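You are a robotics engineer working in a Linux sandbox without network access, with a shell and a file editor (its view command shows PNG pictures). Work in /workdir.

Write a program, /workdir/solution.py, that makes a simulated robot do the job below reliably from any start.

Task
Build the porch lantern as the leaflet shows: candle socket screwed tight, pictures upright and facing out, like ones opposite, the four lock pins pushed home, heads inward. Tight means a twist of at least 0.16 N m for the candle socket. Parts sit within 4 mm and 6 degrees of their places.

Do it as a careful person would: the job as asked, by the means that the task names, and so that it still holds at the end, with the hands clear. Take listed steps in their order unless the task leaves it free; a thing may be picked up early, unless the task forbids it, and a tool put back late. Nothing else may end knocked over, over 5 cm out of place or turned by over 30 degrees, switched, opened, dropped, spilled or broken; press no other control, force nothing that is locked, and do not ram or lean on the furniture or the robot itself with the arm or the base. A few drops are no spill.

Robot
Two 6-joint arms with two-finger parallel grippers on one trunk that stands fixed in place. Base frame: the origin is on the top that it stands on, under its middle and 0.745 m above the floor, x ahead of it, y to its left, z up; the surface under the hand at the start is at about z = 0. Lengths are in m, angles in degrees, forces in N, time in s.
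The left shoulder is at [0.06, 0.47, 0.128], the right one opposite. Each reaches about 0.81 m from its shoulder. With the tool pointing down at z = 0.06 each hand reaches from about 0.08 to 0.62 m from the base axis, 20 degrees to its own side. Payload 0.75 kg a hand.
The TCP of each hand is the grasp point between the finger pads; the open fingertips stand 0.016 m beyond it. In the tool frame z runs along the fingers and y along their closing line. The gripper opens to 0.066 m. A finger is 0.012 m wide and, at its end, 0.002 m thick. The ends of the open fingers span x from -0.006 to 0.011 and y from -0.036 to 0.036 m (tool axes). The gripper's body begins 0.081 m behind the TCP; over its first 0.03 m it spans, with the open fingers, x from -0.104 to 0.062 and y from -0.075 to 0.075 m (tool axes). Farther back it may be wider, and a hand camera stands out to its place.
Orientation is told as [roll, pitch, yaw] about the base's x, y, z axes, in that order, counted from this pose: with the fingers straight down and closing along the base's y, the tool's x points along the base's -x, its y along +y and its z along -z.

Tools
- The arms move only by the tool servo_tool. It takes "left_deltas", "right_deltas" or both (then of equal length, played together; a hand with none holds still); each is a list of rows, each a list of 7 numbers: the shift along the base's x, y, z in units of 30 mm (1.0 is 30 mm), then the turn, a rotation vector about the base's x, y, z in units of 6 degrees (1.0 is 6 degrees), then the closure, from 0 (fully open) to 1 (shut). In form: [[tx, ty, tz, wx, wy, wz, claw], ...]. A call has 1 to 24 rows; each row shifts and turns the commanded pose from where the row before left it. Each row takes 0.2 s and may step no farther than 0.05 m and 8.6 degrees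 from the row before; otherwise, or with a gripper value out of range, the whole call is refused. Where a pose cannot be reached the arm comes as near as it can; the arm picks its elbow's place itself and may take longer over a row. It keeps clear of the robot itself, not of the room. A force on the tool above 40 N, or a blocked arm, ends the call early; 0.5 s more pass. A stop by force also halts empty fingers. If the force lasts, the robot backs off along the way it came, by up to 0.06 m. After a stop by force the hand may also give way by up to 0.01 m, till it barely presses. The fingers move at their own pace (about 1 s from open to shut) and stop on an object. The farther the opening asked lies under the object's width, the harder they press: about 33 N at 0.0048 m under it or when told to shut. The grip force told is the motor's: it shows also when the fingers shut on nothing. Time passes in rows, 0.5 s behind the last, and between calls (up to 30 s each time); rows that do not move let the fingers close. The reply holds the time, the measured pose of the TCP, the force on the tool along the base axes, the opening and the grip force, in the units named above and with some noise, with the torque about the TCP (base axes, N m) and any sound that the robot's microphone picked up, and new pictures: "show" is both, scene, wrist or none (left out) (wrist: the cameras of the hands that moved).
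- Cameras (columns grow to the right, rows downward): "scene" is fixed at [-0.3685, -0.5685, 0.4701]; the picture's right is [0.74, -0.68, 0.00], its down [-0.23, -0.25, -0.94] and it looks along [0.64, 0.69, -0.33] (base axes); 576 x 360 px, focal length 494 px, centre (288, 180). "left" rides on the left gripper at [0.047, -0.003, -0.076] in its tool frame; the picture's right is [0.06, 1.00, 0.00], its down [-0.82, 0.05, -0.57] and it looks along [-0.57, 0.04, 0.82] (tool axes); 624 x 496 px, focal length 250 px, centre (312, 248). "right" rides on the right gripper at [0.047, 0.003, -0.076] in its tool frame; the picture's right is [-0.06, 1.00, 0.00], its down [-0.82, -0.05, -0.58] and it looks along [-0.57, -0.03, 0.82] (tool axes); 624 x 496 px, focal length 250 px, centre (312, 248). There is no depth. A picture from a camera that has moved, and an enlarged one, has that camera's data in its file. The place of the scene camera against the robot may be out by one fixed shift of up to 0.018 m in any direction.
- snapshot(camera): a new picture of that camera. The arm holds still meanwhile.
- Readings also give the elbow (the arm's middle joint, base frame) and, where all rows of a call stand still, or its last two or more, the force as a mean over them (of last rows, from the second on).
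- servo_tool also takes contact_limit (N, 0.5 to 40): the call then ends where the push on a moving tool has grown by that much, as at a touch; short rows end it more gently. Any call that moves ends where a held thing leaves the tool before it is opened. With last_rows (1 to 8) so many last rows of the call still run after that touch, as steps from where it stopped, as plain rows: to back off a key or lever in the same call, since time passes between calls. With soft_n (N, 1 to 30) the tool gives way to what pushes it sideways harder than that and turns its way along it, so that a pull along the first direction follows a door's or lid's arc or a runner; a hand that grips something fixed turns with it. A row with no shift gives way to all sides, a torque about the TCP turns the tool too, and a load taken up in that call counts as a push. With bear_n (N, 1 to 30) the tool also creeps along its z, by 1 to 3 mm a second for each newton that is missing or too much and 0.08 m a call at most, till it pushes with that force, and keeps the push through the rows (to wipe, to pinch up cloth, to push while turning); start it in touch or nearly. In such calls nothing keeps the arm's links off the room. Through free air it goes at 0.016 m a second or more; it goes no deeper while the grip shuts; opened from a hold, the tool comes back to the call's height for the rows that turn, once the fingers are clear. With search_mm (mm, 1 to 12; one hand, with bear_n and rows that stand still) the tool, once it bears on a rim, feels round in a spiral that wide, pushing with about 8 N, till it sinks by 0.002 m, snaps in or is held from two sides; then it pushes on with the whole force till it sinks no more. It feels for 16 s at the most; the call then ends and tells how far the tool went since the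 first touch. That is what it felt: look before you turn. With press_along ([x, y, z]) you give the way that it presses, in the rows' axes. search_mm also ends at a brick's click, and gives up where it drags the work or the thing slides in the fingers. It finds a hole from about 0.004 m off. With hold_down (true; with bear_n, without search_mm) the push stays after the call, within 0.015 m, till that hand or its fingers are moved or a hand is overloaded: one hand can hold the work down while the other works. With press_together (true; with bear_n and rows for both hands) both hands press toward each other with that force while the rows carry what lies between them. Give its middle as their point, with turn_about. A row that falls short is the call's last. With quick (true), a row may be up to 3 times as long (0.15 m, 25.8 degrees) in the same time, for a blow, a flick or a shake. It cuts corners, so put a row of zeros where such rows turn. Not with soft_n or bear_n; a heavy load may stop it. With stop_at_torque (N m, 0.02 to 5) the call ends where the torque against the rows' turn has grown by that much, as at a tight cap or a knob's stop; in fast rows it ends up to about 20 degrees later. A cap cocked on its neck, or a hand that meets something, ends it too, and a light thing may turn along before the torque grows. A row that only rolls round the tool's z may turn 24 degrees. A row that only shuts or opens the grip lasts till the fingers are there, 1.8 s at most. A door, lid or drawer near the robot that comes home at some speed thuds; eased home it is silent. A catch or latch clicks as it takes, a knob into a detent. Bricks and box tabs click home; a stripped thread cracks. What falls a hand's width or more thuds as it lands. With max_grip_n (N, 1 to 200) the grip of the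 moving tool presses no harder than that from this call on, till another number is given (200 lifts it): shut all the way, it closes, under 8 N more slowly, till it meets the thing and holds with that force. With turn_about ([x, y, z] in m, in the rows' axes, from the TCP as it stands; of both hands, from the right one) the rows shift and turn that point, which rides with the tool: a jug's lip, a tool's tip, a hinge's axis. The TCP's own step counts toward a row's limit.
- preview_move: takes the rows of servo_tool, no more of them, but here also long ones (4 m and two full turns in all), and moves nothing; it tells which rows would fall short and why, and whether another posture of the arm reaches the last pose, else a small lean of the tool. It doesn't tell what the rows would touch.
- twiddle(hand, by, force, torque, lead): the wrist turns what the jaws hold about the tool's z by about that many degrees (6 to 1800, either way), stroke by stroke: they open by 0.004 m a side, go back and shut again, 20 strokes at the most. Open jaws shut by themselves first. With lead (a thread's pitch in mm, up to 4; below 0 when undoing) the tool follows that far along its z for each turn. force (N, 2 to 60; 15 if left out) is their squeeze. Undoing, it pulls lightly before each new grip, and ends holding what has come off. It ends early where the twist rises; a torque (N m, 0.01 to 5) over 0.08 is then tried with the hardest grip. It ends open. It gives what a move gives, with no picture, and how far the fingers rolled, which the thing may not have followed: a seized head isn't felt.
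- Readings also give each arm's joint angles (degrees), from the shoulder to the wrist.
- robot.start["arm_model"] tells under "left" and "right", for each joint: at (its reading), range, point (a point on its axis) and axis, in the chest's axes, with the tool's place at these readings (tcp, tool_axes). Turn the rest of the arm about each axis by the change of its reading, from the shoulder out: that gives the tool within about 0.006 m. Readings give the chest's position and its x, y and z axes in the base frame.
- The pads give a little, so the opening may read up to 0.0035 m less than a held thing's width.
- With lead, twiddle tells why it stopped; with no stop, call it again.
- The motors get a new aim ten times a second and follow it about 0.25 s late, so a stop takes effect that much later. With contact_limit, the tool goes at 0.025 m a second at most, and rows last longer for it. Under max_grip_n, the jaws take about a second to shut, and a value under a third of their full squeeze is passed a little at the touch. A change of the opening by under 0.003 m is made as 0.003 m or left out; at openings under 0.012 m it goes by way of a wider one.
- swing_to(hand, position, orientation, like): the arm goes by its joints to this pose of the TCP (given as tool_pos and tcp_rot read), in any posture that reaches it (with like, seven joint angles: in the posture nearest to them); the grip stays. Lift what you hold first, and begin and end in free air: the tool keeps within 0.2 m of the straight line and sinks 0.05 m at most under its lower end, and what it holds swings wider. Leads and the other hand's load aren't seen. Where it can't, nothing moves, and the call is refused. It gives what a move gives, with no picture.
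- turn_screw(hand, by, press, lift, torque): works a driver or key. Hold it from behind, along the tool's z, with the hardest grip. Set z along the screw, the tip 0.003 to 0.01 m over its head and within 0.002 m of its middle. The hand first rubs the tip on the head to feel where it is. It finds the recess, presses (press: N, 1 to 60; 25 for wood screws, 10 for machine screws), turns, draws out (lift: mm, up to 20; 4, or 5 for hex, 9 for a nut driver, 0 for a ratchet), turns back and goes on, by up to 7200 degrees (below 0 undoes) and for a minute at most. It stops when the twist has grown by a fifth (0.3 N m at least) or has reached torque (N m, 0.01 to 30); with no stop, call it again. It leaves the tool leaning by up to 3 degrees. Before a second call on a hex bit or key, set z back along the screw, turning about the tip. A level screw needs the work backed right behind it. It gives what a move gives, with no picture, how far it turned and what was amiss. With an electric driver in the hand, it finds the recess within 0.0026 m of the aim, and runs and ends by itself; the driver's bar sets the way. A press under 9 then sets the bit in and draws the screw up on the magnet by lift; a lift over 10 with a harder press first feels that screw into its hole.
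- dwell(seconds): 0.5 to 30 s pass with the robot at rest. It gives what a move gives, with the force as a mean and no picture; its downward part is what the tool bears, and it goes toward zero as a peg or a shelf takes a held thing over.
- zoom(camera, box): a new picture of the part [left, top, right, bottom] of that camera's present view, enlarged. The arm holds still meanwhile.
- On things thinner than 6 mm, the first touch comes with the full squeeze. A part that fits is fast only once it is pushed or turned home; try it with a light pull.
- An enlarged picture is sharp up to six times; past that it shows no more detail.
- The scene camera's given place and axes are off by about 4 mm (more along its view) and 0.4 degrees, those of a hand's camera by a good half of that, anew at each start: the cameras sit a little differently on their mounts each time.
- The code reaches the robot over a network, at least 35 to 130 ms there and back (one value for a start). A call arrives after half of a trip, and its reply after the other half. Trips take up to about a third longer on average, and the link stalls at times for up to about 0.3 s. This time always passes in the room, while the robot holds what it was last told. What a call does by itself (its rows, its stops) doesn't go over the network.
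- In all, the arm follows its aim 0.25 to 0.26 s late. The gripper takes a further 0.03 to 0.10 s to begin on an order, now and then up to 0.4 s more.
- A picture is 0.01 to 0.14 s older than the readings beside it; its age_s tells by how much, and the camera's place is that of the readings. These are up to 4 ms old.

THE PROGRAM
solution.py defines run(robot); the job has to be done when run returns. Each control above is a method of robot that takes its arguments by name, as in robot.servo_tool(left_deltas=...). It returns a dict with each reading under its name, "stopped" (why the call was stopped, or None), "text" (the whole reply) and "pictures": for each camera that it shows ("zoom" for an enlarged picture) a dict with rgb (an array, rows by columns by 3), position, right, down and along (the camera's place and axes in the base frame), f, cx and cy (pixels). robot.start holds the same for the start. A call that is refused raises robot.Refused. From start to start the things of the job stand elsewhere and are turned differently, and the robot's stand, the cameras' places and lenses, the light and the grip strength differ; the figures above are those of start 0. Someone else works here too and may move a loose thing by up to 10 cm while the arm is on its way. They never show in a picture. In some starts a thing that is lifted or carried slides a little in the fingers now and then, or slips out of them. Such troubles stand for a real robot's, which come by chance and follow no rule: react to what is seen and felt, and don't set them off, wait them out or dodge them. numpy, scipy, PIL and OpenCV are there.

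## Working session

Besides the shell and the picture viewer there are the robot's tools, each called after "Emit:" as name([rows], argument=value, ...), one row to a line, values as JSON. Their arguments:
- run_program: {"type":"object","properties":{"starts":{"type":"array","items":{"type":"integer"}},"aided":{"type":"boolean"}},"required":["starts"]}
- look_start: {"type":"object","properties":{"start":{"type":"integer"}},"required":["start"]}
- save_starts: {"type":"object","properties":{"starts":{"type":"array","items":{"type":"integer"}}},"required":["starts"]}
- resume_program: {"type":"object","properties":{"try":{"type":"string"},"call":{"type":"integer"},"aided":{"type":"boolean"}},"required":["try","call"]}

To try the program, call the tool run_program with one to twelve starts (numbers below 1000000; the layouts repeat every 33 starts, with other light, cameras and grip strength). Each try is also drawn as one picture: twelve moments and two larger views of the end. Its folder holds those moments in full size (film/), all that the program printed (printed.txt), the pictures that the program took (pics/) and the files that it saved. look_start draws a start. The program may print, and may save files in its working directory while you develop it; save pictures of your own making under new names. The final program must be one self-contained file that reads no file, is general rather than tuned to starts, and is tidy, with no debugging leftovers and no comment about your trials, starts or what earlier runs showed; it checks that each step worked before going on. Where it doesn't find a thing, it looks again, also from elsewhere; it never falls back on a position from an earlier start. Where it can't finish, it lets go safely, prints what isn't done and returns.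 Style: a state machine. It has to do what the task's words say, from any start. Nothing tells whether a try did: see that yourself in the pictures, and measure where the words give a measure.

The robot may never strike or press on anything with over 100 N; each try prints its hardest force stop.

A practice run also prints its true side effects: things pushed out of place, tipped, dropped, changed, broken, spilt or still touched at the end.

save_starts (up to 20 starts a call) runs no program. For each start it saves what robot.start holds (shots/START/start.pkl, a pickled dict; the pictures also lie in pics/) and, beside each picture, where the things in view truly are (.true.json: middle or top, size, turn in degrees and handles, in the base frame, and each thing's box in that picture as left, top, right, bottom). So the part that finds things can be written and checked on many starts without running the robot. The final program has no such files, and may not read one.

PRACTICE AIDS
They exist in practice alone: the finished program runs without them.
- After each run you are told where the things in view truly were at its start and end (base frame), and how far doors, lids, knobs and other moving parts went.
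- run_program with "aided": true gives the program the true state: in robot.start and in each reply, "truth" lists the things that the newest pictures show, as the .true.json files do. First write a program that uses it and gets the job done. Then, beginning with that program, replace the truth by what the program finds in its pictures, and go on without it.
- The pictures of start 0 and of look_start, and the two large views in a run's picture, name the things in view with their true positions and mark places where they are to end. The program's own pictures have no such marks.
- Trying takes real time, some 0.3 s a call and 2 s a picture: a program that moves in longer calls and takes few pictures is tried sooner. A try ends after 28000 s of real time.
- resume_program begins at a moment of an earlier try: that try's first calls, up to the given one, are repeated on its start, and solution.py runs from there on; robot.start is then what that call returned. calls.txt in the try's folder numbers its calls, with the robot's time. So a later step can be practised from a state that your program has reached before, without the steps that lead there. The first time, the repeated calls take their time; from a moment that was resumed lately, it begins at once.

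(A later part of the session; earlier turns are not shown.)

```bash
cd /workdir; cat src/e_arm.py src/f_find.py
```

```text
# ---------------------------------------------------------------- the arms

WIDEST = 0.066
PLAY = np.array([0.16, 0.40, 0.37, 0.15, 0.17, 0.10]) * DEG
BACKLASH = 9 * MM
MOST_STEERING = 14 * MM
FELT_FORCE = 3.0
JOINT_OFFSETS = np.diag((np.array([1.5, 1.5, 1.5, 4, 3, 4]) * DEG) ** 2)
SHOULDER_MOUNT = spread(6, 0.3)
CAMERA_MOUNT = spread(2.5, 0.25)
STRAY = spread(0.4, 0.14)


def camera_pose(data):
    left, _, right = np.linalg.svd(np.array([data['right'], data['down'], data['along']]).T)
    return pose(data['position'], left @ right)


class Arm:
    """One arm: its calibration, its readings and its moves. Joint angles are as they are read."""

    def __init__(self, world, link, name):
        self.world, self.link, self.name = world, link, name
        self.side = 1 if name == 'left' else -1
        self.nominal = pose((0.06, self.side * 0.47, 0.128))
        self.shoulder = Node(world, None, self.nominal, SHOULDER_MOUNT)
        self.linkage = Linkage(world, self.shoulder, JOINT_OFFSETS)
        self.tool = Node(world, self.linkage, np.eye(4), STRAY)
        start = link.robot.start
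        self.mount = inverse(self.read_pose(start)) @ camera_pose(start['pictures'][name])
        self.camera = Camera(world, name, self.tool, self.mount, CAMERA_MOUNT, start['pictures'][name])
        self.command = inverse(self.nominal) @ self.read_pose(start)
        self.closure, self.sag = 0.0, np.zeros(6)
        self.held, self.grip, self.way, self.pushes = None, None, np.zeros(3), []
        self.read(start)
        world.arms.append(self)

    @property
    def joints(self):
        return self.linkage.readings

    def doubt_calibration(self):
        self.shoulder.forget(SHOULDER_MOUNT)
        self.linkage.forget(JOINT_OFFSETS)
        self.tool.forget(STRAY)
        self.camera.forget(CAMERA_MOUNT)
        self.shoulder.local, self.camera.local = self.nominal, self.mount

    def read_pose(self, reply):
        rotation = Rotation.from_euler('xyz', reply[self.name + '_tcp_rot'], degrees=True)
        return pose(reply[self.name + '_tool_pos'], rotation.as_matrix() @ TOOL_DOWN)

    def read(self, reply):
        self.opening = reply[self.name + '_grip_width']
        self.force = np.array(reply[self.name + '_wrist_force'])
        self.torque = np.array(reply[self.name + '_ft_torque'])
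        self.stand_at(self.read_pose(reply))

    def stand_at(self, read_pose):
        self.set_joints(solve_joints(inverse(self.nominal) @ read_pose))

    def set_joints(self, joints):
        self.tool.fade(np.exp(-norm(joints - self.joints) / 0.8), STRAY)
        self.linkage.readings = joints

    def pose(self):
        return self.tool.pose()

    def pose_at(self, joints):
        return self.shoulder.local @ forward(joints + self.linkage.offsets) @ self.tool.local

    def joints_for(self, tool):
        wanted = inverse(self.shoulder.local) @ tool @ inverse(self.tool.local)
        return solve_joints(wanted) - self.linkage.offsets

    def room(self, joints):
        """How far the joints are from their nearest limit; negative beyond it."""
        bend = np.maximum(joints[..., 2] + min(self.linkage.offsets[2], 0) - CRANK, 0)
        wrist = np.sqrt(UPPER ** 2 + FOREARM ** 2 + 2 * UPPER * FOREARM * np.cos(bend))
        return np.minimum(np.minimum(joints - JOINT_LOW, JOINT_HIGH - joints).min(-1), (STRETCH - wrist) / 0.1)

    def solids(self, joints=None, opening=None):
        joints = self.joints if joints is None else joints
        upper, fore, tool = (self.shoulder.local @ link
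                             for link in links(joints + self.linkage.offsets))
        tool = tool @ self.tool.local
        fingers = finger_poses(self.opening if opening is None else opening)
        return [(tool @ finger, FINGER) for finger in fingers] + \
            [(tool, PALM), (fore, FOREARM_LINK), (upper, UPPER_LINK)]

    def row(self, aim):
        """The servo row that takes the commanded pose to an aim; shifts count in 0.1 mm."""
        joints = solve_joints(aim)
        if ((joints < JOINT_STOPS[0]) | (joints > JOINT_STOPS[1])).any():
            aim = forward(np.clip(joints, *JOINT_STOPS))
        shift = (aim[:3, 3] - self.command[:3, 3]).round(4)
        rotation = turn_vector(aim[:3, :3] @ self.command[:3, :3].T)
        self.command = pose(self.command[:3, 3] + shift, aim[:3, :3])
        return [float(value) for value in (*shift / 0.03, *rotation / (6 * DEG), self.closure)]

    def rows(self, aims, pace):
        """Rows through joint aims, none longer than the pace allows."""
        rows, last = [], solve_joints(self.command)
        for aim in np.clip(aims, *JOINT_STOPS):
            step = difference(forward(last), forward(aim))
            count = int(max(norm(step[:3]) / pace, norm(step[3:]) / (pace * 3),
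                            np.abs(aim - last).max() / (pace * 3.5))) + 1
            rows += [self.row(forward(last + (aim - last) * (k + 1) / count)) for k in range(count)]
            last = aim
        return rows

    def send(self, rows, **options):
        """Plays servo rows; gives the reason if they were stopped."""
        for first in range(0, len(rows), 24):
            reply = self.link.call('servo_tool', **{self.name + '_deltas': rows[first:first + 24]},
                                   **options)
            if reply['stopped']:
                self.command = forward(self.joints - self.sag)
                return reply['stopped']
            if 'out of reach' in reply['text']:
                self.anchor()
                return 'out of reach'
        return None

    def follow(self, path, pace=0.03, free=True, **options):
        """Moves through joint angles, leading each joint by its sag and its friction.

        In free air the miss at the end corrects the estimate of the sag.
        """
        aims, last, lead, self.way = [], self.joints, np.zeros(6), np.zeros(3)
        for joints in path:
            moving = np.abs(joints - last) > 0.02 * DEG
            lead = np.where(moving, PLAY * np.sign(joints - last), lead)
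            last = np.where(moving, joints, last)
            aims.append(joints + lead - self.sag)
        stopped = self.send(self.rows(aims + aims[-1:], pace), **options)
        if free and not stopped:
            miss = np.clip(self.joints - path[-1], -0.6 * DEG, 0.6 * DEG)
            self.sag = np.clip(self.sag + 0.5 * miss * (lead != 0), -1.2 * DEG, 1.2 * DEG)
        return stopped

    def anchor(self):
        """Sets the commanded pose anew, to the one that keeps the tool where it is."""
        joints = np.clip(self.joints - self.sag, *JOINT_STOPS)
        read = self.nominal @ forward(joints)
        angles = Rotation.from_matrix(read[:3, :3] @ TOOL_DOWN).as_euler('xyz', degrees=True)
        with contextlib.suppress(Refusal):
            self.link.call('swing_to', hand=self.name, position=read[:3, 3].tolist(), orientation=angles.tolist())
            self.command = forward(joints)

    def advance(self, goal, points, way, step, guided=0.0, patience=10 * MM, most=np.inf):
        """Moves along a way in short steps and steers points that ride on the tool towards their goals.

        Over the last stretch, which is `guided` by the work, small misses are let be. Gives what is left of
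        the way, once the tool is there, or has met a force in the last `patience` of its command, or pushes
        by `most` harder than it did when it set out along this way.
        """
        riding, sent, lefts, steered = apply(inverse(goal), points), [0.0], [], np.zeros(3)
        takeup, self.pushes = (0.0, self.pushes) if way @ self.way > 0.8 else (BACKLASH, [])
        self.way = way

        def stalled():
            forces = self.pushes[-len(sent):]
            pushing = forces[-1] - np.interp(sent[-1] - patience, sent, forces) > FELT_FORCE
            stretch = patience if pushing else 2 * patience
            progress = np.interp(sent[-1] - stretch, sent, lefts) - lefts[-1]
            return sent[-1] - takeup > stretch and progress < 0.15 * stretch

        while True:
            places = apply(self.pose(), riding)
            miss = (points - places).mean(0)
            left = miss @ way
            lefts.append(left)
            self.pushes.append(-self.force @ way)
            jammed = len(self.pushes) > 9 and min(self.pushes[-2:]) > max(np.median(self.pushes[3:8]), FELT_FORCE) + most
            if left < min(step / 3, 1.2 * MM) or jammed or stalled():
                return left
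            rotation = shortened(turn_vector(goal @ inverse(self.pose())), (0.25 if left > guided else 1.5) * DEG)
            rotation = limited(0.6 * rotation, 4 * DEG)
            aside = shortened(miss - left * way, 0 if left > guided else 1.5 * MM)
            steering = limited(steered + limited(0.7 * aside, 5 * MM), MOST_STEERING) - steered
            shift, steered = steering + way * min(step, max(left, 1.5 * MM)), 0.95 * (steered + steering)
            sent.append(sent[-1] + shift @ way)
            shift += np.cross(rotation, self.pose()[:3, 3] - places.mean(0))
            aim = pose(self.command[:3, 3] + shift, turn(rotation) @ self.command[:3, :3])
            if self.send([self.row(aim), self.row(aim)]):
                return left

    def shift(self, offset, step=5 * MM):
        """Moves the tool, and what it holds, straight by an offset, with little drift to the sides."""
        goal = pose(offset) @ self.pose()
        point = goal @ self.held.local if self.held else goal
        return self.advance(goal, point[None, :3, 3], offset / norm(offset), step, patience=20 * MM)

    def relax(self):
        """Takes back what the command lies beyond the tool."""
        self.follow([self.joints], free=False)

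    def bear_down(self, depth):
        """Lowers the command under the tool, which then presses with about a newton for each millimetre."""
        self.relax()
        aim = raised(self.command, -depth)
        self.send([self.row(blend(self.command, aim, 0.5)), self.row(aim)])

    def roll(self, angle, step, **options):
        """Turns the last joint alone, keeping the push of the others."""
        count = int(abs(angle) / step) + 1
        rows = [self.row(self.command @ pose(rotation=rot_z(angle / count))) for _ in range(count)]
        return self.send(rows, **options)

    def twist(self):
        """The torque with which the work resists a turn about the tool's z, as a mean of readings."""
        readings = []
        for _ in range(3):
            self.send([self.row(self.command)] * 2)
            readings.append(-self.torque @ self.pose()[:3, 2])
        return np.mean(readings)

    def close_along(self, wide, narrow, offset):
        """Closes the fingers from one opening to another while the tool shifts."""
        self.set_opening(wide)
        start, count, rows = self.command, int((wide - narrow) / (3.2 * MM)) + 1, []
        for share in np.arange(1, count + 1) / count:
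            self.closure = float(1 - (wide + (narrow - wide) * share) / WIDEST)
            rows += [self.row(pose(offset * share) @ start) for _ in range(2)]
        self.send(rows)

    def set_opening(self, opening, **options):
        self.closure = float(np.clip(1 - opening / WIDEST, 0, 1))
        rows = [[0.0] * 6 + [self.closure]] * 3
        self.link.call('servo_tool', **{self.name + '_deltas': rows}, **options)


class Link:
    """The calls to the robot; each reply brings the arms' readings up to date."""

    def __init__(self, robot, world):
        self.robot, self.world = robot, world

    def call(self, name, **arguments):
        try:
            reply = getattr(self.robot, name)(**arguments)
        except self.robot.Refused as refusal:
            raise Refusal(f'{name} was refused: {refusal}') from refusal
        for arm in self.world.arms:
            if arm.name + '_tool_pos' in reply:
                arm.read(reply)
        for arm in self.world.arms:
            if arm.held and arm.opening < arm.grip.width - 3 * MM:
                body, arm.held = arm.held, None
                body.lose()
                raise StepFailed(f'the {body.name} slipped out of the {arm.name} hand')
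        return reply


# ---------------------------------------------------------------- finding things by colour

RESTING = spread([15, 15, 0.4], [0.2, 0.2, 10])
LEANING = spread([15, 15, 0.5], [2.5, 0.3, 10])
TUMBLED = spread([15, 15, 6], [6, 6, 10])
QUARTERS = [pose(rotation=rot_z(quarter * np.pi / 2)) for quarter in range(4)]
TABLE_HUE = np.array([0.25, 0.32])
# Ranges of log brightness, log red/green and log green/blue, counted from the table's colour.
COLOURS = {
    'dark': ((-0.95, -0.1), (-0.14, 0.08), (-0.34, -0.11)),
    'red': ((-1.8, 0.2), (0.12, 0.9), (-0.25, 0.3)),
    'brass': ((-1.6, 0.6), (-0.15, 0.4), (0.17, 1.5)),
    'wood': ((0.22, 1.2), (-0.3, -0.06), (-0.15, 0.06)),
    'wax': ((0.25, 1.2), (-0.3, -0.11), (-0.25, -0.08)),
    'maple': ((-1.8, 0.3), (0.5, 2.5), (-0.6, 0.3)),
    'pine': ((-2.0, 0.0), (-1.6, -0.42), (-0.4, 0.6)),
}
# How light the leaflet is, from 0 to 9, in squares of 20 mm, row by row from its top left corner.
LEAFLET_PRINT = np.array([int(digit) for digit in (
    '877778877777999999999' '898678867898799889979' '898779877988898889989' '999999999999998999679'
    '964788599979976794459' '722375467555875794469' '986864447657854584458' '888865558999886898789'
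    '688678865887899988888' '888888788988875788888' '866684358545732362237' '754485467445733362226'
    '754475557555622362236' '744674467546886876667' '776777677767777777777')])


def log_colours(rgb):
    logs = np.log(cv2.GaussianBlur(rgb.astype(np.float32), (0, 0), 0.7) + 8)
    return np.dstack([logs.mean(2), logs[..., 0] - logs[..., 1], logs[..., 1] - logs[..., 2]])


def in_work_area(points):
    return ((points[..., :2] > WORK_AREA[0]) & (points[..., :2] < WORK_AREA[1])).all(-1)


class Pattern:
    """Points of a resting shape that show its colour from above, and points that do not.

    `rests` are the shape's poses among these points; they look alike but for small features.
    """

    def __init__(self, name, shape, colour, marks, blanks, step, least, prior=RESTING, rests=(np.eye(4),)):
        self.name, self.shape, self.colour, self.least = name, shape, colour, least
        self.marks, self.blanks, self.step = np.vstack(marks) * MM, np.vstack(blanks) * MM, step * MM
        self.prior, self.rests = prior, rests
        symmetry = 1 if prior is TUMBLED else shape.symmetry
        reach = norm((self.marks - self.marks[0])[:, :2], axis=1).max()
        count = int(2 * np.pi / symmetry * reach / self.step) + 1 if symmetry else 1
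        self.yaws = np.arange(count) * 2 * np.pi / max(symmetry, 1) / count


def lying(middle, radius, turns=(np.eye(4),)):
    """Poses of an upright shape on its side, either end first, with its middle over the origin."""
    return [pose(UP * radius * MM, rot_y(sense * np.pi / 2)) @ pose(-UP * middle * MM, rot_z((sense < 0) * np.pi)) @ one
            for sense in (1, -1) for one in turns]


def lattice(xs, ys, zs):
    return np.array(list(itertools.product(xs, ys, zs)), float)


def border(half, z, count=4):
    return along(np.array(outline(rectangle(half, half, z))), np.full(4, count))[0]


def post_set_shape():
    """The holder with its posts, as far as they look the same in any turn."""
    solids, edges = [box(56, 56, 0, 31)], wires(box(56, 56, 0, 31))
    for x, y, z in POST_PLACES:
        shaft, head = box(11, 11, z, z + POST_BODY, x, y), box(6, 6, z + POST_BODY, z + POST_TOP, x, y)
        solids += [shaft, head]
        edges += wires(shaft) + uprights(head)
    return Shape(solids, edges, symmetry=4)


def rail_shape():
    """The top rail of a panel, which shows from above however the panels hide each other."""
    rail = box(PANEL_HALF_WIDTH, 2.5, PANEL_HEIGHT - 9, PANEL_HEIGHT)
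    return Shape([rail], outline(rail[4:]) + uprights(rail), symmetry=2)


RAIL_TOP = RACK_FLOOR + PANEL_HEIGHT
PATTERNS = [
    Pattern('base', BASE, 'dark', [lattice((12, -12, 34, -34), (20, -20, 36, -36), [BASE_TOP]), border(70, BASE_TOP)],
            [border(92, BASE_TOP)], 7, 0.72),
    Pattern('post holder', post_set_shape(), 'red',
            [place + lattice([0], [0], (165, 135, 100, 60, 15)) for place in POST_PLACES],
            [lattice((-60, 0, 60), (-32, 32), (100, 165)), lattice((-32, 32), (-60, 0, 60), (100, 165)),
             POST_PLACES + (0, 0, 190)], 5, 0.5),
    Pattern('panel', rail_shape(), 'wood', [lattice((0, -12, 12, -24, 24, -36, 36, -49, 49), [0], [RAIL_TOP])],
            [lattice((-30, 0, 30), (-9, 9), [RAIL_TOP]), lattice((-59, -58, 58, 59), (-1, 1), [RAIL_TOP])],
            2, 0.65, LEANING, [pose(UP * RACK_FLOOR * MM)]),
    Pattern('frame', FRAME, 'dark', [lattice((35, -35), [0], [12]), border(68, 12), border(53, 12, 3)],
            [border(88, 12), lattice((-25, 0, 25), (-29, 29), [12])], 6, 0.6, rests=QUARTERS[:2]),
    Pattern('socket', SOCKET, 'brass', [[(0, 0, 28)], circle(16, 29, 12)], [circle(30, 26, 12)], 3, 0.55),
    Pattern('candle', CANDLE, 'wax', [circle(9, 50, 6), circle(14, 50, 10)], [circle(25, 50, 12)], 3, 0.5),
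    Pattern('pin', PIN, 'wood', [[(-7, 0, 16)], lattice((-10, -4), (-3, 3), [16]), lattice((8, 12, 16, 20, 23), [0], [6])],
            [lattice((12, 20), (-8, 8), [6]), [(33, 0, 6), (-21, 0, 16), (-7, 12, 16), (-7, -12, 16)]], 1.6, 0.55),
    Pattern('socket', SOCKET, 'brass', [lattice((0, -5, 5), (0, -14, 14), [21]), lattice([-16], (-6, 6), [21])],
            [lattice((-18, 0), (-28, 28), [21]), lattice((-32, 22), (-12, 12), [21])], 3, 0.5, TUMBLED, lying(21.5, 21)),
    Pattern('candle', CANDLE, 'wax', [lattice((0, -10, 10, -21, 21), (0, -11, 11), [17])],
            [lattice((-18, 0, 18), (-25, 25), [17]), lattice((-42, 42), (-12, 12), [17])], 3, 0.5, TUMBLED, lying(26.5, 17)),
    Pattern('post', POST, 'red', [lattice((0, -20, 20, -42, 42, -64, 64), (-6, 6), [11]), lattice((-80, 80), [0], [11])],
            [lattice((-50, 0, 50), (-25, 25), [11]), lattice((-82, 82), (-13, 13), [11])], 4, 0.5, TUMBLED,
            lying(POST_BODY / 2, 11, QUARTERS)),
]


class Colours:
    """A picture's colours, counted from the table's, and which pixels show no known thing.

    Things are sought on the table, or else on the flat top of a support.
    """

    def __init__(self, world, picture, support=None):
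        self.picture, self.where, self.support = picture, picture.camera.pose(), support
        self.level = apply(support.pose(), support.shape.solids[0] * MM)[:, 2].max() if support else 0.0
        self.values = log_colours(picture.rgb)
        grid = np.stack(np.meshgrid(*(np.arange(3, size + 3, 6) for size in picture.size)), -1)
        ground = self.on_plane(grid.reshape(-1, 2), self.level + 2 * MM)
        clear = ~world.screen(picture.camera, self.where)(apply(inverse(self.where), ground))
        self.clear = clear.reshape(grid.shape[:2])
        cells = np.minimum(grid.reshape(-1, 2), picture.size - 1)[clear & in_work_area(ground)]
        table = self.values[cells[:, 1], cells[:, 0]]
        table = table[(np.abs(table[:, 1:] - TABLE_HUE) < 0.09).all(1)]
        if len(table) > 700 and not support:
            picture.camera.table_colours.append(np.median(table, axis=0))
        self.values -= np.median(picture.camera.table_colours or [(4.75, *TABLE_HUE)], axis=0)

    def on_plane(self, pixels, height):
        """Where the pixels' rays meet a level plane, or else a point far along them."""
        rays = np.c_[(pixels - self.picture.centre) / self.picture.focal, np.ones(len(pixels))]
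        rays = rays @ self.where[:3, :3].T
        length = (self.where[2, 3] - height) / np.maximum(-rays[:, 2:], 1e-6)
        return self.where[:3, 3] + rays * np.clip(length, 0.01, 2)

    def mask(self, colour):
        low, high = np.array(COLOURS[colour]).T
        return ((self.values > low) & (self.values < high)).all(2)

    def sample(self, mask, points):
        """The mask at points of the base frame, and which of them can be told."""
        pixels = self.picture.project(apply(inverse(self.where), points))
        x, y = np.moveaxis(np.clip(pixels.round(), 0, self.picture.size - 1).astype(int), -1, 0)
        return mask[y, x], self.picture.contains(pixels, 0) & self.clear[y // 6, x // 6]

    def leaflet_pose(self):
        """The pose at which the picture is most like the leaflet's print, or None if it is nowhere like it."""
        light = cv2.GaussianBlur(self.picture.rgb.mean(2), (0, 0), 1.5)
        squares = on_leaflet(np.arange(200, -201, -20), np.arange(290, 0, -20)) * MM
        places, best = lattice(np.arange(0.42, 0.7, 0.012), np.arange(-0.25, 0.45, 0.012), [0]), (0.0, None)
        for yaw in np.arange(-12, 13, 2) * DEG:
            values, told = self.sample(light, places[:, None] + squares @ rot_z(yaw).T)
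            seen, printed = ((one - (one * told).sum(1, keepdims=True) / (told.sum(1, keepdims=True) + 1e-6)) * told
                             for one in (values, LEAFLET_PRINT))
            likeness = (seen * printed).sum(1) / (norm(seen, axis=1) * norm(printed, axis=1) + 1e-6)
            likeness *= told.mean(1) > 0.35
            if likeness.max() > max(best[0], 0.8):
                best = (likeness.max(), pose(places[likeness.argmax()], rot_z(yaw)))
        return best[1]

    def candidates(self, pattern, count=4):
        """The poses at which a pattern matches best."""
        mask = self.mask(pattern.colour)
        y, x = np.nonzero(mask)
        keys = self.on_plane(np.c_[x, y][self.clear[y // 6, x // 6]], pattern.marks[0, 2] + self.level)
        keys = keys[in_work_area(keys)]
        if self.support:
            keys = keys[self.support.shape.distance(apply(inverse(self.support.pose()), keys) * (1, 1, 0)) < 8 * MM]
        keys = keys[np.unique(np.round(keys[:, :2] / pattern.step) @ (1, 4096), return_index=True)[1]]
        keys = keys[RANDOM.permutation(len(keys))[:2500]]
        scores, poses = [], []
        for yaw in pattern.yaws:
            origins = keys - rot_z(yaw) @ pattern.marks[0]
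            score = np.zeros(len(keys))
            for points, sign, share in ((pattern.marks, 1, 0.75), (pattern.blanks, -1, 0.5)):
                hits, told = self.sample(mask, origins[:, None] + points @ rot_z(yaw).T)
                score += sign * (hits & told).sum(1) / np.maximum(told.sum(1), 1)
                score -= told.mean(1) < share
            scores.append(score)
            poses.append(np.c_[origins[:, :2], np.full(len(keys), yaw)])
        scores, poses, found = np.concatenate(scores), np.concatenate(poses), []
        while len(found) < count and len(scores) and scores.max() > pattern.least:
            x, y, yaw = poses[(scores + 1e-3 * RANDOM.random(len(scores))).argmax()]
            found.append(pose((x, y, self.level), rot_z(yaw)))
            scores[norm(poses[:, :2] - (x, y), axis=1) < min(pattern.shape.radius, 0.025) + 3 * pattern.step] = -1
        return found
```

```bash
cd /workdir; cat src/g_plan.py src/h_eyes.py
```

```text
# ---------------------------------------------------------------- keeping clear

TRAVEL_MARGIN = 14 * MM
FAR = 35 * MM
OUTSIDE_HEIGHT = 0.27
TALLEST = 0.215
RETREATS = ((0, 0.03), (0, 0.07), (0, 0.12), (0, 0.18), (0.03, 0), (0.06, 0.02), (0.12, 0.04))
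FOLDING = np.array([0, -0.25, 0.2, 0, -0.05, 0])


class Room:
    """What one arm has to keep clear of, as points on the surfaces."""

    def __init__(self, arm, skip=(), extra=(), slack=0.0):
        world = arm.world
        self.arm, self.floor, self.area = arm, world.floor - slack, world.area
        self.overreach = min(arm.room(arm.joints), 0) - 1.5 * DEG
        solids = world.solids([arm, arm.held, *skip]) + [(*solid, None) for solid in extra]
        solids += [(other.shoulder.local, PEDESTAL, None) for other in world.arms]
        clouds = [np.c_[apply(where, shape.skin),
                        np.full(len(shape.skin), 12 * MM if isinstance(owner, Arm) else 0)]
                  for where, shape, owner in solids]
        self.cloud = np.vstack(clouds)
        self.pedestal = np.arange(len(self.cloud)) >= sum(len(cloud) for cloud in clouds[:-2])

    @staticmethod
    def distance(where, shape, cloud):
        local = (cloud[:, :3] - where[:3, 3]) @ where[:3, :3]
        near = (np.abs(local - shape.centre) < shape.half + FAR).all(1)
        return (shape.distance(local[near]) - cloud[near, 3]).min() if near.any() else FAR

    def gap(self, where, shape, cloud):
        """The gap to the things, to the floor and to what may stand outside the work area."""
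        corners = apply(where, shape.corners)
        inside = np.minimum(corners[:, :2] - self.area[0], self.area[1] - corners[:, :2]).min(1)
        return min(self.distance(where, shape, cloud), corners[:, 2].min() - self.floor,
                   np.maximum(inside + TRAVEL_MARGIN, corners[:, 2] - OUTSIDE_HEIGHT).min())

    def clearance(self, joints, opening=None, load=None):
        """The least gap round the arm and a load (shape, pose in the tool); negative if none."""
        arm = self.arm
        if arm.room(joints) < self.overreach:
            return -1.0
        solids = arm.solids(joints, opening)
        tool = solids[2][0]
        near = self.cloud[((self.cloud[:, :3] - tool[:3, 3]) ** 2).sum(1) < 0.28 ** 2]
        gaps = [self.gap(*solids[0], near), self.gap(*solids[1], near),
                self.gap(*solids[2], near) - 5 * MM,
                self.distance(*solids[3], self.cloud[~self.pedestal]) - 10 * MM,
                apply(solids[3][0], FOREARM_LINK.corners)[:, 2].min() - self.floor - 10 * MM,
                self.distance(*solids[4], self.cloud[~self.pedestal & (self.cloud[:, 2] > 0.15)]) - 10 * MM]
        if load:
            gaps.append(self.gap(tool @ load[1], load[0], near))
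        return min(gaps)

    def free_roll(self, sense, opening):
        """How far the last joint can turn one way; out of a narrow place it may turn as long as the gap grows."""
        joints, step = self.arm.joints.copy(), np.r_[np.zeros(5), sense * 6 * DEG]
        while abs(joints[5] + step[5]) < 160 * DEG or joints[5] * sense < 0:
            if self.clearance(joints + step, opening) < min(6 * MM, self.clearance(joints, opening)):
                break
            joints += step
        return joints[5] - self.arm.joints[5]

    def route(self, goal):
        """Joint angles from the present ones to a goal, round everything in the way.

        A load is kept about as upright as it is at the ends, unless no such way is found.
        """
        arm, start = self.arm, self.arm.joints
        load = arm.held and (arm.held.shape, arm.held.local)
        ends = [(arm.pose_at(joints), self.clearance(joints, load=load)) for joints in (start, goal)]

        def passable(joints):
            tool = arm.pose_at(joints)
            if load and tilt_of(tool @ load[1]) > sway + max(tilt_of(end @ load[1]) for end, _ in ends):
                return False
            aways = [(max(norm(tool[:3, 3] - end[:3, 3]) - 0.03, 0), gap) for end, gap in ends]
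            need = min(margin, *(gap - 1.5 * MM + min(0.2 + 30 * away ** 2, 0.8) * away for away, gap in aways))
            return self.clearance(joints, load=load) >= need

        nodes = [start, goal] + [arm.joints_for(raised(end @ pose(-UP * back), height))
                                 for end, _ in ends for back, height in RETREATS]
        blocked, cleared, tested = set(), set(), 2
        for attempt, margin in enumerate(np.linspace(TRAVEL_MARGIN, 0.6 * TRAVEL_MARGIN, 13)):
            sway = 0.4 if attempt < 3 else np.pi
            if load and attempt == 3:
                blocked.clear()
            nodes[tested:] = [joints for joints in nodes[tested:] if arm.room(joints) > 0 and passable(joints)]
            tested, scaled = len(nodes), np.array(nodes) * JOINT_LEVERS
            lengths = norm(scaled[:, None] - scaled, axis=2) + 0.01
            for _ in range(200):
                for leg in blocked:
                    lengths[leg] = np.inf
                chain, length = cheapest_chain(lengths)
                if length == np.inf:
                    break
                for a, b in [leg for leg in zip(chain, chain[1:]) if leg not in cleared]:
                    steps = joint_line(nodes[a], nodes[b])
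                    if not all(passable(steps[k]) for k in RANDOM.permutation(len(steps) - 1)):
                        blocked.add((a, b))
                        break
                    cleared.add((a, b))
                else:
                    return [nodes[index] for index in chain[1:]]
            for joints, (end, _) in zip((start, goal), ends):
                for _ in range(8):
                    place = blend(ends[0][0], ends[1][0], RANDOM.random())[:3, 3] + RANDOM.normal(0, 0.08, 3)
                    place[2] = RANDOM.uniform(0.15, 0.42)
                    nodes.append(arm.joints_for(pose(place, rot_z(RANDOM.normal(0, 1)) @ end[:3, :3])))
                    nodes.append(joints + RANDOM.normal(FOLDING, 0.1) * RANDOM.uniform(0.3, 2))
        raise StepFailed(f'no free way for the {arm.name} arm')


JOINT_LEVERS = np.array([0.55, 0.5, 0.45, 0.25, 0.3, 0.12])


def joint_line(start, end):
    count = int(norm((end - start) * JOINT_LEVERS) / 0.016) + 1
    return [start + (end - start) * (k + 1) / count for k in range(count)]


def cheapest_chain(costs):
    """The cheapest way from the first node of a cost matrix to the second, and its cost."""
    total, before = dijkstra(np.where(np.isfinite(costs), costs + 1e-6, 0), indices=0, return_predecessors=True)
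    chain = [1]
    while np.isfinite(total[1]) and chain[0] != 0:
        chain.insert(0, int(before[chain[0]]))
    return chain, total[1]


def travel(arm, joints):
    """Takes an arm through free air to joint angles."""
    arm.anchor()
    chain = [arm.joints] + Room(arm).route(joints)
    path = [step for a, b in zip(chain, chain[1:]) for step in joint_line(a, b)[::-2][::-1]]
    stopped = arm.follow(path + path[-1:], pace=0.025 if arm.held else 0.04)
    if stopped:
        raise StepFailed(f'the {arm.name} arm was stopped on its way: {stopped}')
    if norm(arm.pose()[:3, 3] - arm.pose_at(joints)[:3, 3]) > 6 * MM:
        arm.follow([joints])


# ---------------------------------------------------------------- looking

SIGHT = np.array([-0.12, 0.0, 0.993])
ASTRAY = spread([20, 20, 0.2], [0.1, 0.1, 5])
SHOVED = spread([5, 5, 0.1], [0.1, 0.1, 3])
IN_RACK = spread([0.7, 0.3, 0.2], [2.5, 0.15, 0.3])
IN_HOLDER = spread(0.5, [0.8, 0.8, 2.5])
SUPPORTS = (BASE, POST_HOLDER, PANEL_HOLDER, FRAME)
MOTIF = lattice(np.arange(-21, 22, 3), [1.8], np.arange(50, 98, 3)) * MM
OVER_MOTIF = MOTIF - (0, 5 * MM, 0)


class Eyes:
    """Aims the cameras, takes pictures and works them into the estimate."""

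    def __init__(self, world, link):
        self.world, self.link = world, link
        start = link.robot.start['pictures']
        self.scene = Camera(world, 'scene', None, camera_pose(start['scene']), spread(12, 0.45),
                            start['scene'])
        self.cells = lattice(*(np.arange(low + 0.02, high, 0.035) for low, high in WORK_AREA.T), [0.02])
        self.times_seen = np.zeros(len(self.cells))
        self.picture = None

    def shoot(self, camera, points=None, margin=0.012):
        """A picture, enlarged to the given points; None if they are out of view."""
        if points is None:
            data = self.link.call('snapshot', camera=camera.name)['pictures'][camera.name]
        else:
            seen = apply(inverse(camera.pose()), points)
            pixels = camera.lens.project(seen)
            if not camera.lens.contains(pixels, -20).any():
                return None
            scale = camera.lens.focal / max(np.median(seen[:, 2]), 0.03)
            low, high = (np.clip(ends, 0, camera.lens.size) for ends in
                         (pixels.min(0) - margin * scale, pixels.max(0) + margin * scale))
            share = np.clip(max(*(high - low) / camera.lens.size, scale / 5000), 1 / 6, 1)
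            size = camera.lens.size * share
            corner = np.clip((low + high - size) / 2, 0, camera.lens.size - size)
            box = [float(value) for value in (*corner, *corner + size)]
            data = self.link.call('zoom', camera=camera.name, box=box)['pictures']['zoom']
        for arm in self.world.arms:
            if arm.camera is camera:
                arm.stand_at(camera_pose(data) @ inverse(arm.mount))
        return Picture(data, camera)

    def measure(self, picture, watched=()):
        """Fits the known bodies in a picture, the large and steady ones first."""
        bodies = [body for body in self.world.bodies if body.known and body.shape is not LEAFLET]
        bodies.sort(key=lambda body: (body.shape is not BASE, body not in watched, -body.shape.radius))
        return self.world.measure(picture, bodies, watched)

    def look(self, camera, watched, points=None, margin=0.012):
        """Measures what shows in a picture of some bodies; gives those that are where they seem."""
        points = np.vstack([body.corners() for body in watched]) if points is None else points
        self.picture = self.shoot(camera, points, margin)
        fits = self.measure(self.picture, watched) if self.picture else {}
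        return [body for body, fit in fits.items() if fit.good]

    def orient(self, body):
        """Lets the last picture vote among the look-alike poses of a body; True if another one now leads."""
        for index, twin in enumerate(body.twins):
            body.restate(twin)
            fit = self.world.fit(self.picture, body, 1.0)
            body.restate(inverse(twin))
            body.votes[index] += (fit.matches - 0.5).sum() if fit else 0
        best = body.twins[body.votes.argmax()]
        if np.allclose(best, np.eye(4)):
            return False
        body.restate(best)
        body.loosen(body.slack)
        body.twins = [inverse(best) @ twin for twin in body.twins]
        return True

    def identify(self, panel):
        """Tells from the last picture which tree a panel shows, and on which side."""
        camera, colours = self.picture.camera, Colours(self.world, self.picture)
        for where in (panel.pose(), panel.pose() @ pose(rotation=rot_z(np.pi))):
            points = apply(where, MOTIF)[self.in_view(camera, camera.pose(), apply(where, OVER_MOTIF), lens=self.picture)]
            counts = {kind: colours.sample(colours.mask(kind), points)[0].sum() for kind in ('maple', 'pine')}
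            kind = max(counts, key=counts.get)
            if counts[kind] > max(12, 0.12 * len(points), 4 * min(counts.values())):
                panel.put(panel.parent, where, IN_RACK / 4, IN_RACK)
                panel.kind, panel.shape = kind, PANEL
                return

    def in_view(self, camera, where, points, skip=(), lens=None):
        seen, lens = apply(inverse(where), points), lens or camera.lens
        visible = lens.contains(lens.project(seen), 8)
        visible[visible] = ~self.world.screen(camera, where, skip)(seen[visible])
        return visible

    def viewpoints(self, arm, target, distances, count=60, spin=0.5):
        """Joint angles at which the arm's camera has a target in its clear upper half."""
        offset = target - arm.shoulder.local[:3, 3]
        found = []
        for _ in range(count * 25):
            rotation = tool_rotation(np.arctan2(offset[1], offset[0]) + RANDOM.uniform(-1.7, 1.7),
                                     RANDOM.uniform(-0.2, 1.4), RANDOM.uniform(-spin, spin))
            place = target - rotation @ (SIGHT * RANDOM.uniform(*distances) + arm.mount[:3, 3])
            joints = arm.joints_for(pose(place, rotation))
            if arm.room(joints) > 4 * DEG and np.abs(joints[3]) < 2 and place[0] > 0.1:
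                found.append(joints)
            if len(found) == count:
                break
        return found

    def take_best(self, arm, views, worth, extra=()):
        """Moves the arm to the worthiest of the views that it can get to."""
        self.clear_view(arm)
        room = Room(arm, extra=extra)
        views = [joints for joints in views if room.clearance(joints) > TRAVEL_MARGIN + 4 * MM]
        values = [worth(joints, arm.pose_at(joints) @ arm.camera.local)
                  - 0.15 * norm((joints - arm.joints) * JOINT_LEVERS) for joints in views]
        for index in np.argsort(values)[::-1][:4]:
            try:
                room.route(views[index])
            except StepFailed:
                continue
            travel(arm, views[index])
            self.clear_view(arm)
            return

    @staticmethod
    def clear_view(arm):
        """Opens empty fingers, which else hide much of their camera's picture."""
        if not arm.held and arm.closure > 0.1 and Room(arm).clearance(arm.joints, WIDEST) > 6 * MM:
            arm.set_opening(WIDEST)

    def aim(self, arm, points, skip=(), distances=(0.16, 0.42), unlike=(), extra=(), steep=0.6, front=(0, 0, 0)):
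        """Moves an arm to where its camera sees the points well, from a new side or from their front if need be."""
        target = points.mean(0)

        def worth(_, where):
            line = where[:3, 3] - target
            direction = line / norm(line)
            likeness = max([abs(direction @ other) for other in unlike], default=0)
            return 2 * self.in_view(arm.camera, where, points, skip).mean() - 1.2 * norm(line) \
                - likeness ** 2 - 0.6 * abs(direction[2] - steep) + 3 * min(direction @ front, 0.45)
        self.take_best(arm, self.viewpoints(arm, target, distances), worth, extra)

    def line_of_sight(self, camera, points):
        line = camera.pose()[:3, 3] - points.mean(0)
        return line / norm(line)

    def scan(self, arm, wanted, focus=None):
        """Looks at the part of the table seen least, and finds what it can of the wanted bodies."""
        need = 0.35 ** self.times_seen * (1 if focus is None else
                                          np.exp(-norm(self.cells - focus, axis=1) / 0.12))
        near = need * (norm(self.cells - arm.shoulder.local[:3, 3], axis=1) < 0.68)
        targets = self.cells[RANDOM.choice(len(near), 12, p=near ** 2 / (near ** 2).sum())]

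        def covered(where):
            offsets = where[:3, 3] - self.cells
            return self.in_view(arm.camera, where, self.cells) \
                & (norm(offsets, axis=1) < 0.62) & (norm(offsets[:, :2], axis=1) < 1.2 * offsets[:, 2])
        views = [view for target in targets for view in self.viewpoints(arm, target, (0.34, 0.5), 5, 1.5)]
        self.take_best(arm, views, lambda _, where: 4 * need[covered(where)].sum() / need.sum())
        self.spot(arm.camera, wanted)
        self.times_seen += covered(arm.camera.pose())

    def spot(self, camera, wanted):
        """Finds wanted bodies in a camera's present view; a lost one may lie on its side, or on something."""
        picture = self.shoot(camera)
        self.measure(picture)
        for body in wanted:
            if body.shape is LEAFLET:
                self.spot_leaflet(picture, body)
        supports = [body for body in self.world.bodies if body.known and body.shape in SUPPORTS]
        for support, pattern in itertools.product([None, *supports], PATTERNS):
            missing = [body for body in wanted if body.name == pattern.name and not body.known
                       and (body.last_place is not None or not support and pattern.prior is not TUMBLED)]
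            guesses = Colours(self.world, picture, support).candidates(pattern, len(missing) + 1) if missing else []
            for guess in guesses:
                close = picture
                if missing and (pattern.shape.radius < 0.06 or pattern.prior is TUMBLED):
                    close = self.shoot(camera, apply(guess @ pattern.rests[0], pattern.shape.corners), 0.025)
                    guess = close and next(iter(Colours(self.world, close, support).candidates(pattern, 1)), None)
                if missing and guess is not None and self.confirm(close, missing[0], pattern, guess):
                    missing.pop(0)

    def spot_leaflet(self, picture, leaflet):
        where = Colours(self.world, picture).leaflet_pose()
        if where is not None:
            leaflet.put(None, where, spread([6, 6, 0.4], [0.2, 0.2, 2]))
            fit = self.world.fit(picture, leaflet)
            if fit and fit.support > 0.7:
                self.world.absorb(picture.camera, leaflet, fit)

    def confirm(self, picture, body, pattern, guess):
        """Takes a guess as the body's pose, in the way of resting that its edges bear out best, if they do."""
        def lay(rest):
            body.put(None, guess, pattern.prior, SHOVED)
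            body.restate(rest)
        scale = picture.focal / norm((picture.camera.pose() - guess @ pose(pattern.marks[0]))[:3, 3])
        shape, body.shape, fits = body.shape, pattern.shape, []
        for rest in pattern.rests:
            lay(rest)
            fits.append(self.world.fit(picture, body, 2 + 1.2 * pattern.step * scale))
        supports = [fit.support if fit and fit.good else 0 for fit in fits]
        best = int(np.argmax(supports))
        lay(pattern.rests[best])
        body.shape, body.known = shape, supports[best] > (0.75 if pattern.prior is LEANING else 0.58)
        if body.known:
            body.doubt_among([inverse(pattern.rests[best]) @ rest for rest in pattern.rests])
            self.world.absorb(picture.camera, body, fits[best])
        return body.known

    def relocate(self, arm, body):
        """Finds a large thing that may have been shifted with all that stands in it."""
        members, lines = [body, *body.load()], []
        surroundings = body.middle() + box(130, 130, 0, 60) * MM
        for _ in range(3):
            self.aim(arm, surroundings, members, (0.4, 0.55), lines, steep=0.8)
            lines.append(self.line_of_sight(arm.camera, surroundings))
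            picture = self.shoot(arm.camera, np.vstack([surroundings, *(one.corners() for one in members)]), 0.05)
            if picture and self.search(picture, body):
                return True
        return False

    def search(self, picture, body):
        """Tries a grid of places and turns round a body's pose, and takes the one that its edges bear out."""
        start, covariance, best = body.pose(), body.world.covariance.copy(), (0.0, None)
        shifts = [shift for shift in lattice(*[np.arange(-0.1, 0.11, 0.05)] * 2, [0]) if norm(shift) < 0.115]
        for yaw in (0, 12, -12, 24, -24, 38, -38):
            for shift in shifts:
                body.put(None, pose(shift) @ start @ pose(rotation=rot_z(yaw * DEG)), ASTRAY, SHOVED)
                fit = self.world.fit(picture, body, load=body.load())
                if fit and fit.good and fit.count > 80 and fit.support > best[0]:
                    best = (fit.support, fit, body.pose())
            if best[0] > 0.62:
                body.put(None, best[2], ASTRAY, SHOVED)
                self.world.absorb(picture.camera, body, best[1])
                return True
        body.local, body.world.covariance = start, covariance
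        return False

    def calibrate(self, arm, base, count):
        """Pictures of the base from postures that differ as much as they can."""
        top = apply(base.pose(), rectangle(80, 80, BASE_TOP) * MM)
        postures, album = [arm.joints], []
        for _ in range(count + 3):
            def worth(joints, where):
                novelty = min(norm((joints - other) * (2, 2, 2, 1, 1, 0.6)) for other in postures)
                return novelty + 2 * self.in_view(arm.camera, where, top, [base]).mean()
            self.take_best(arm, self.viewpoints(arm, top.mean(0), (0.3, 0.55), spin=1.6), worth)
            picture = self.shoot(arm.camera, apply(base.pose(), BASE.corners), 0.05)
            postures.append(arm.joints)
            fit = self.world.fit(picture, base)
            if fit and fit.good and fit.count > 60:
                self.world.absorb(arm.camera, base, fit)
                album.append((arm, arm.joints, fit))
            if len(album) == count:
                return album
        raise StepFailed(f'the {arm.name} camera does not show the base')

    def recalibrate(self, base, album):
        """Works through the calibration fits anew, now about the nearly right values."""
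        present = [arm.joints for arm in self.world.arms]
        for arm in self.world.arms:
            arm.doubt_calibration()
        base.forget(RESTING)
        for arm, joints, fit in album:
            arm.set_joints(joints)
            self.world.absorb(arm.camera, base, fit)
        for arm, joints in zip(self.world.arms, present):
            arm.set_joints(joints)
```

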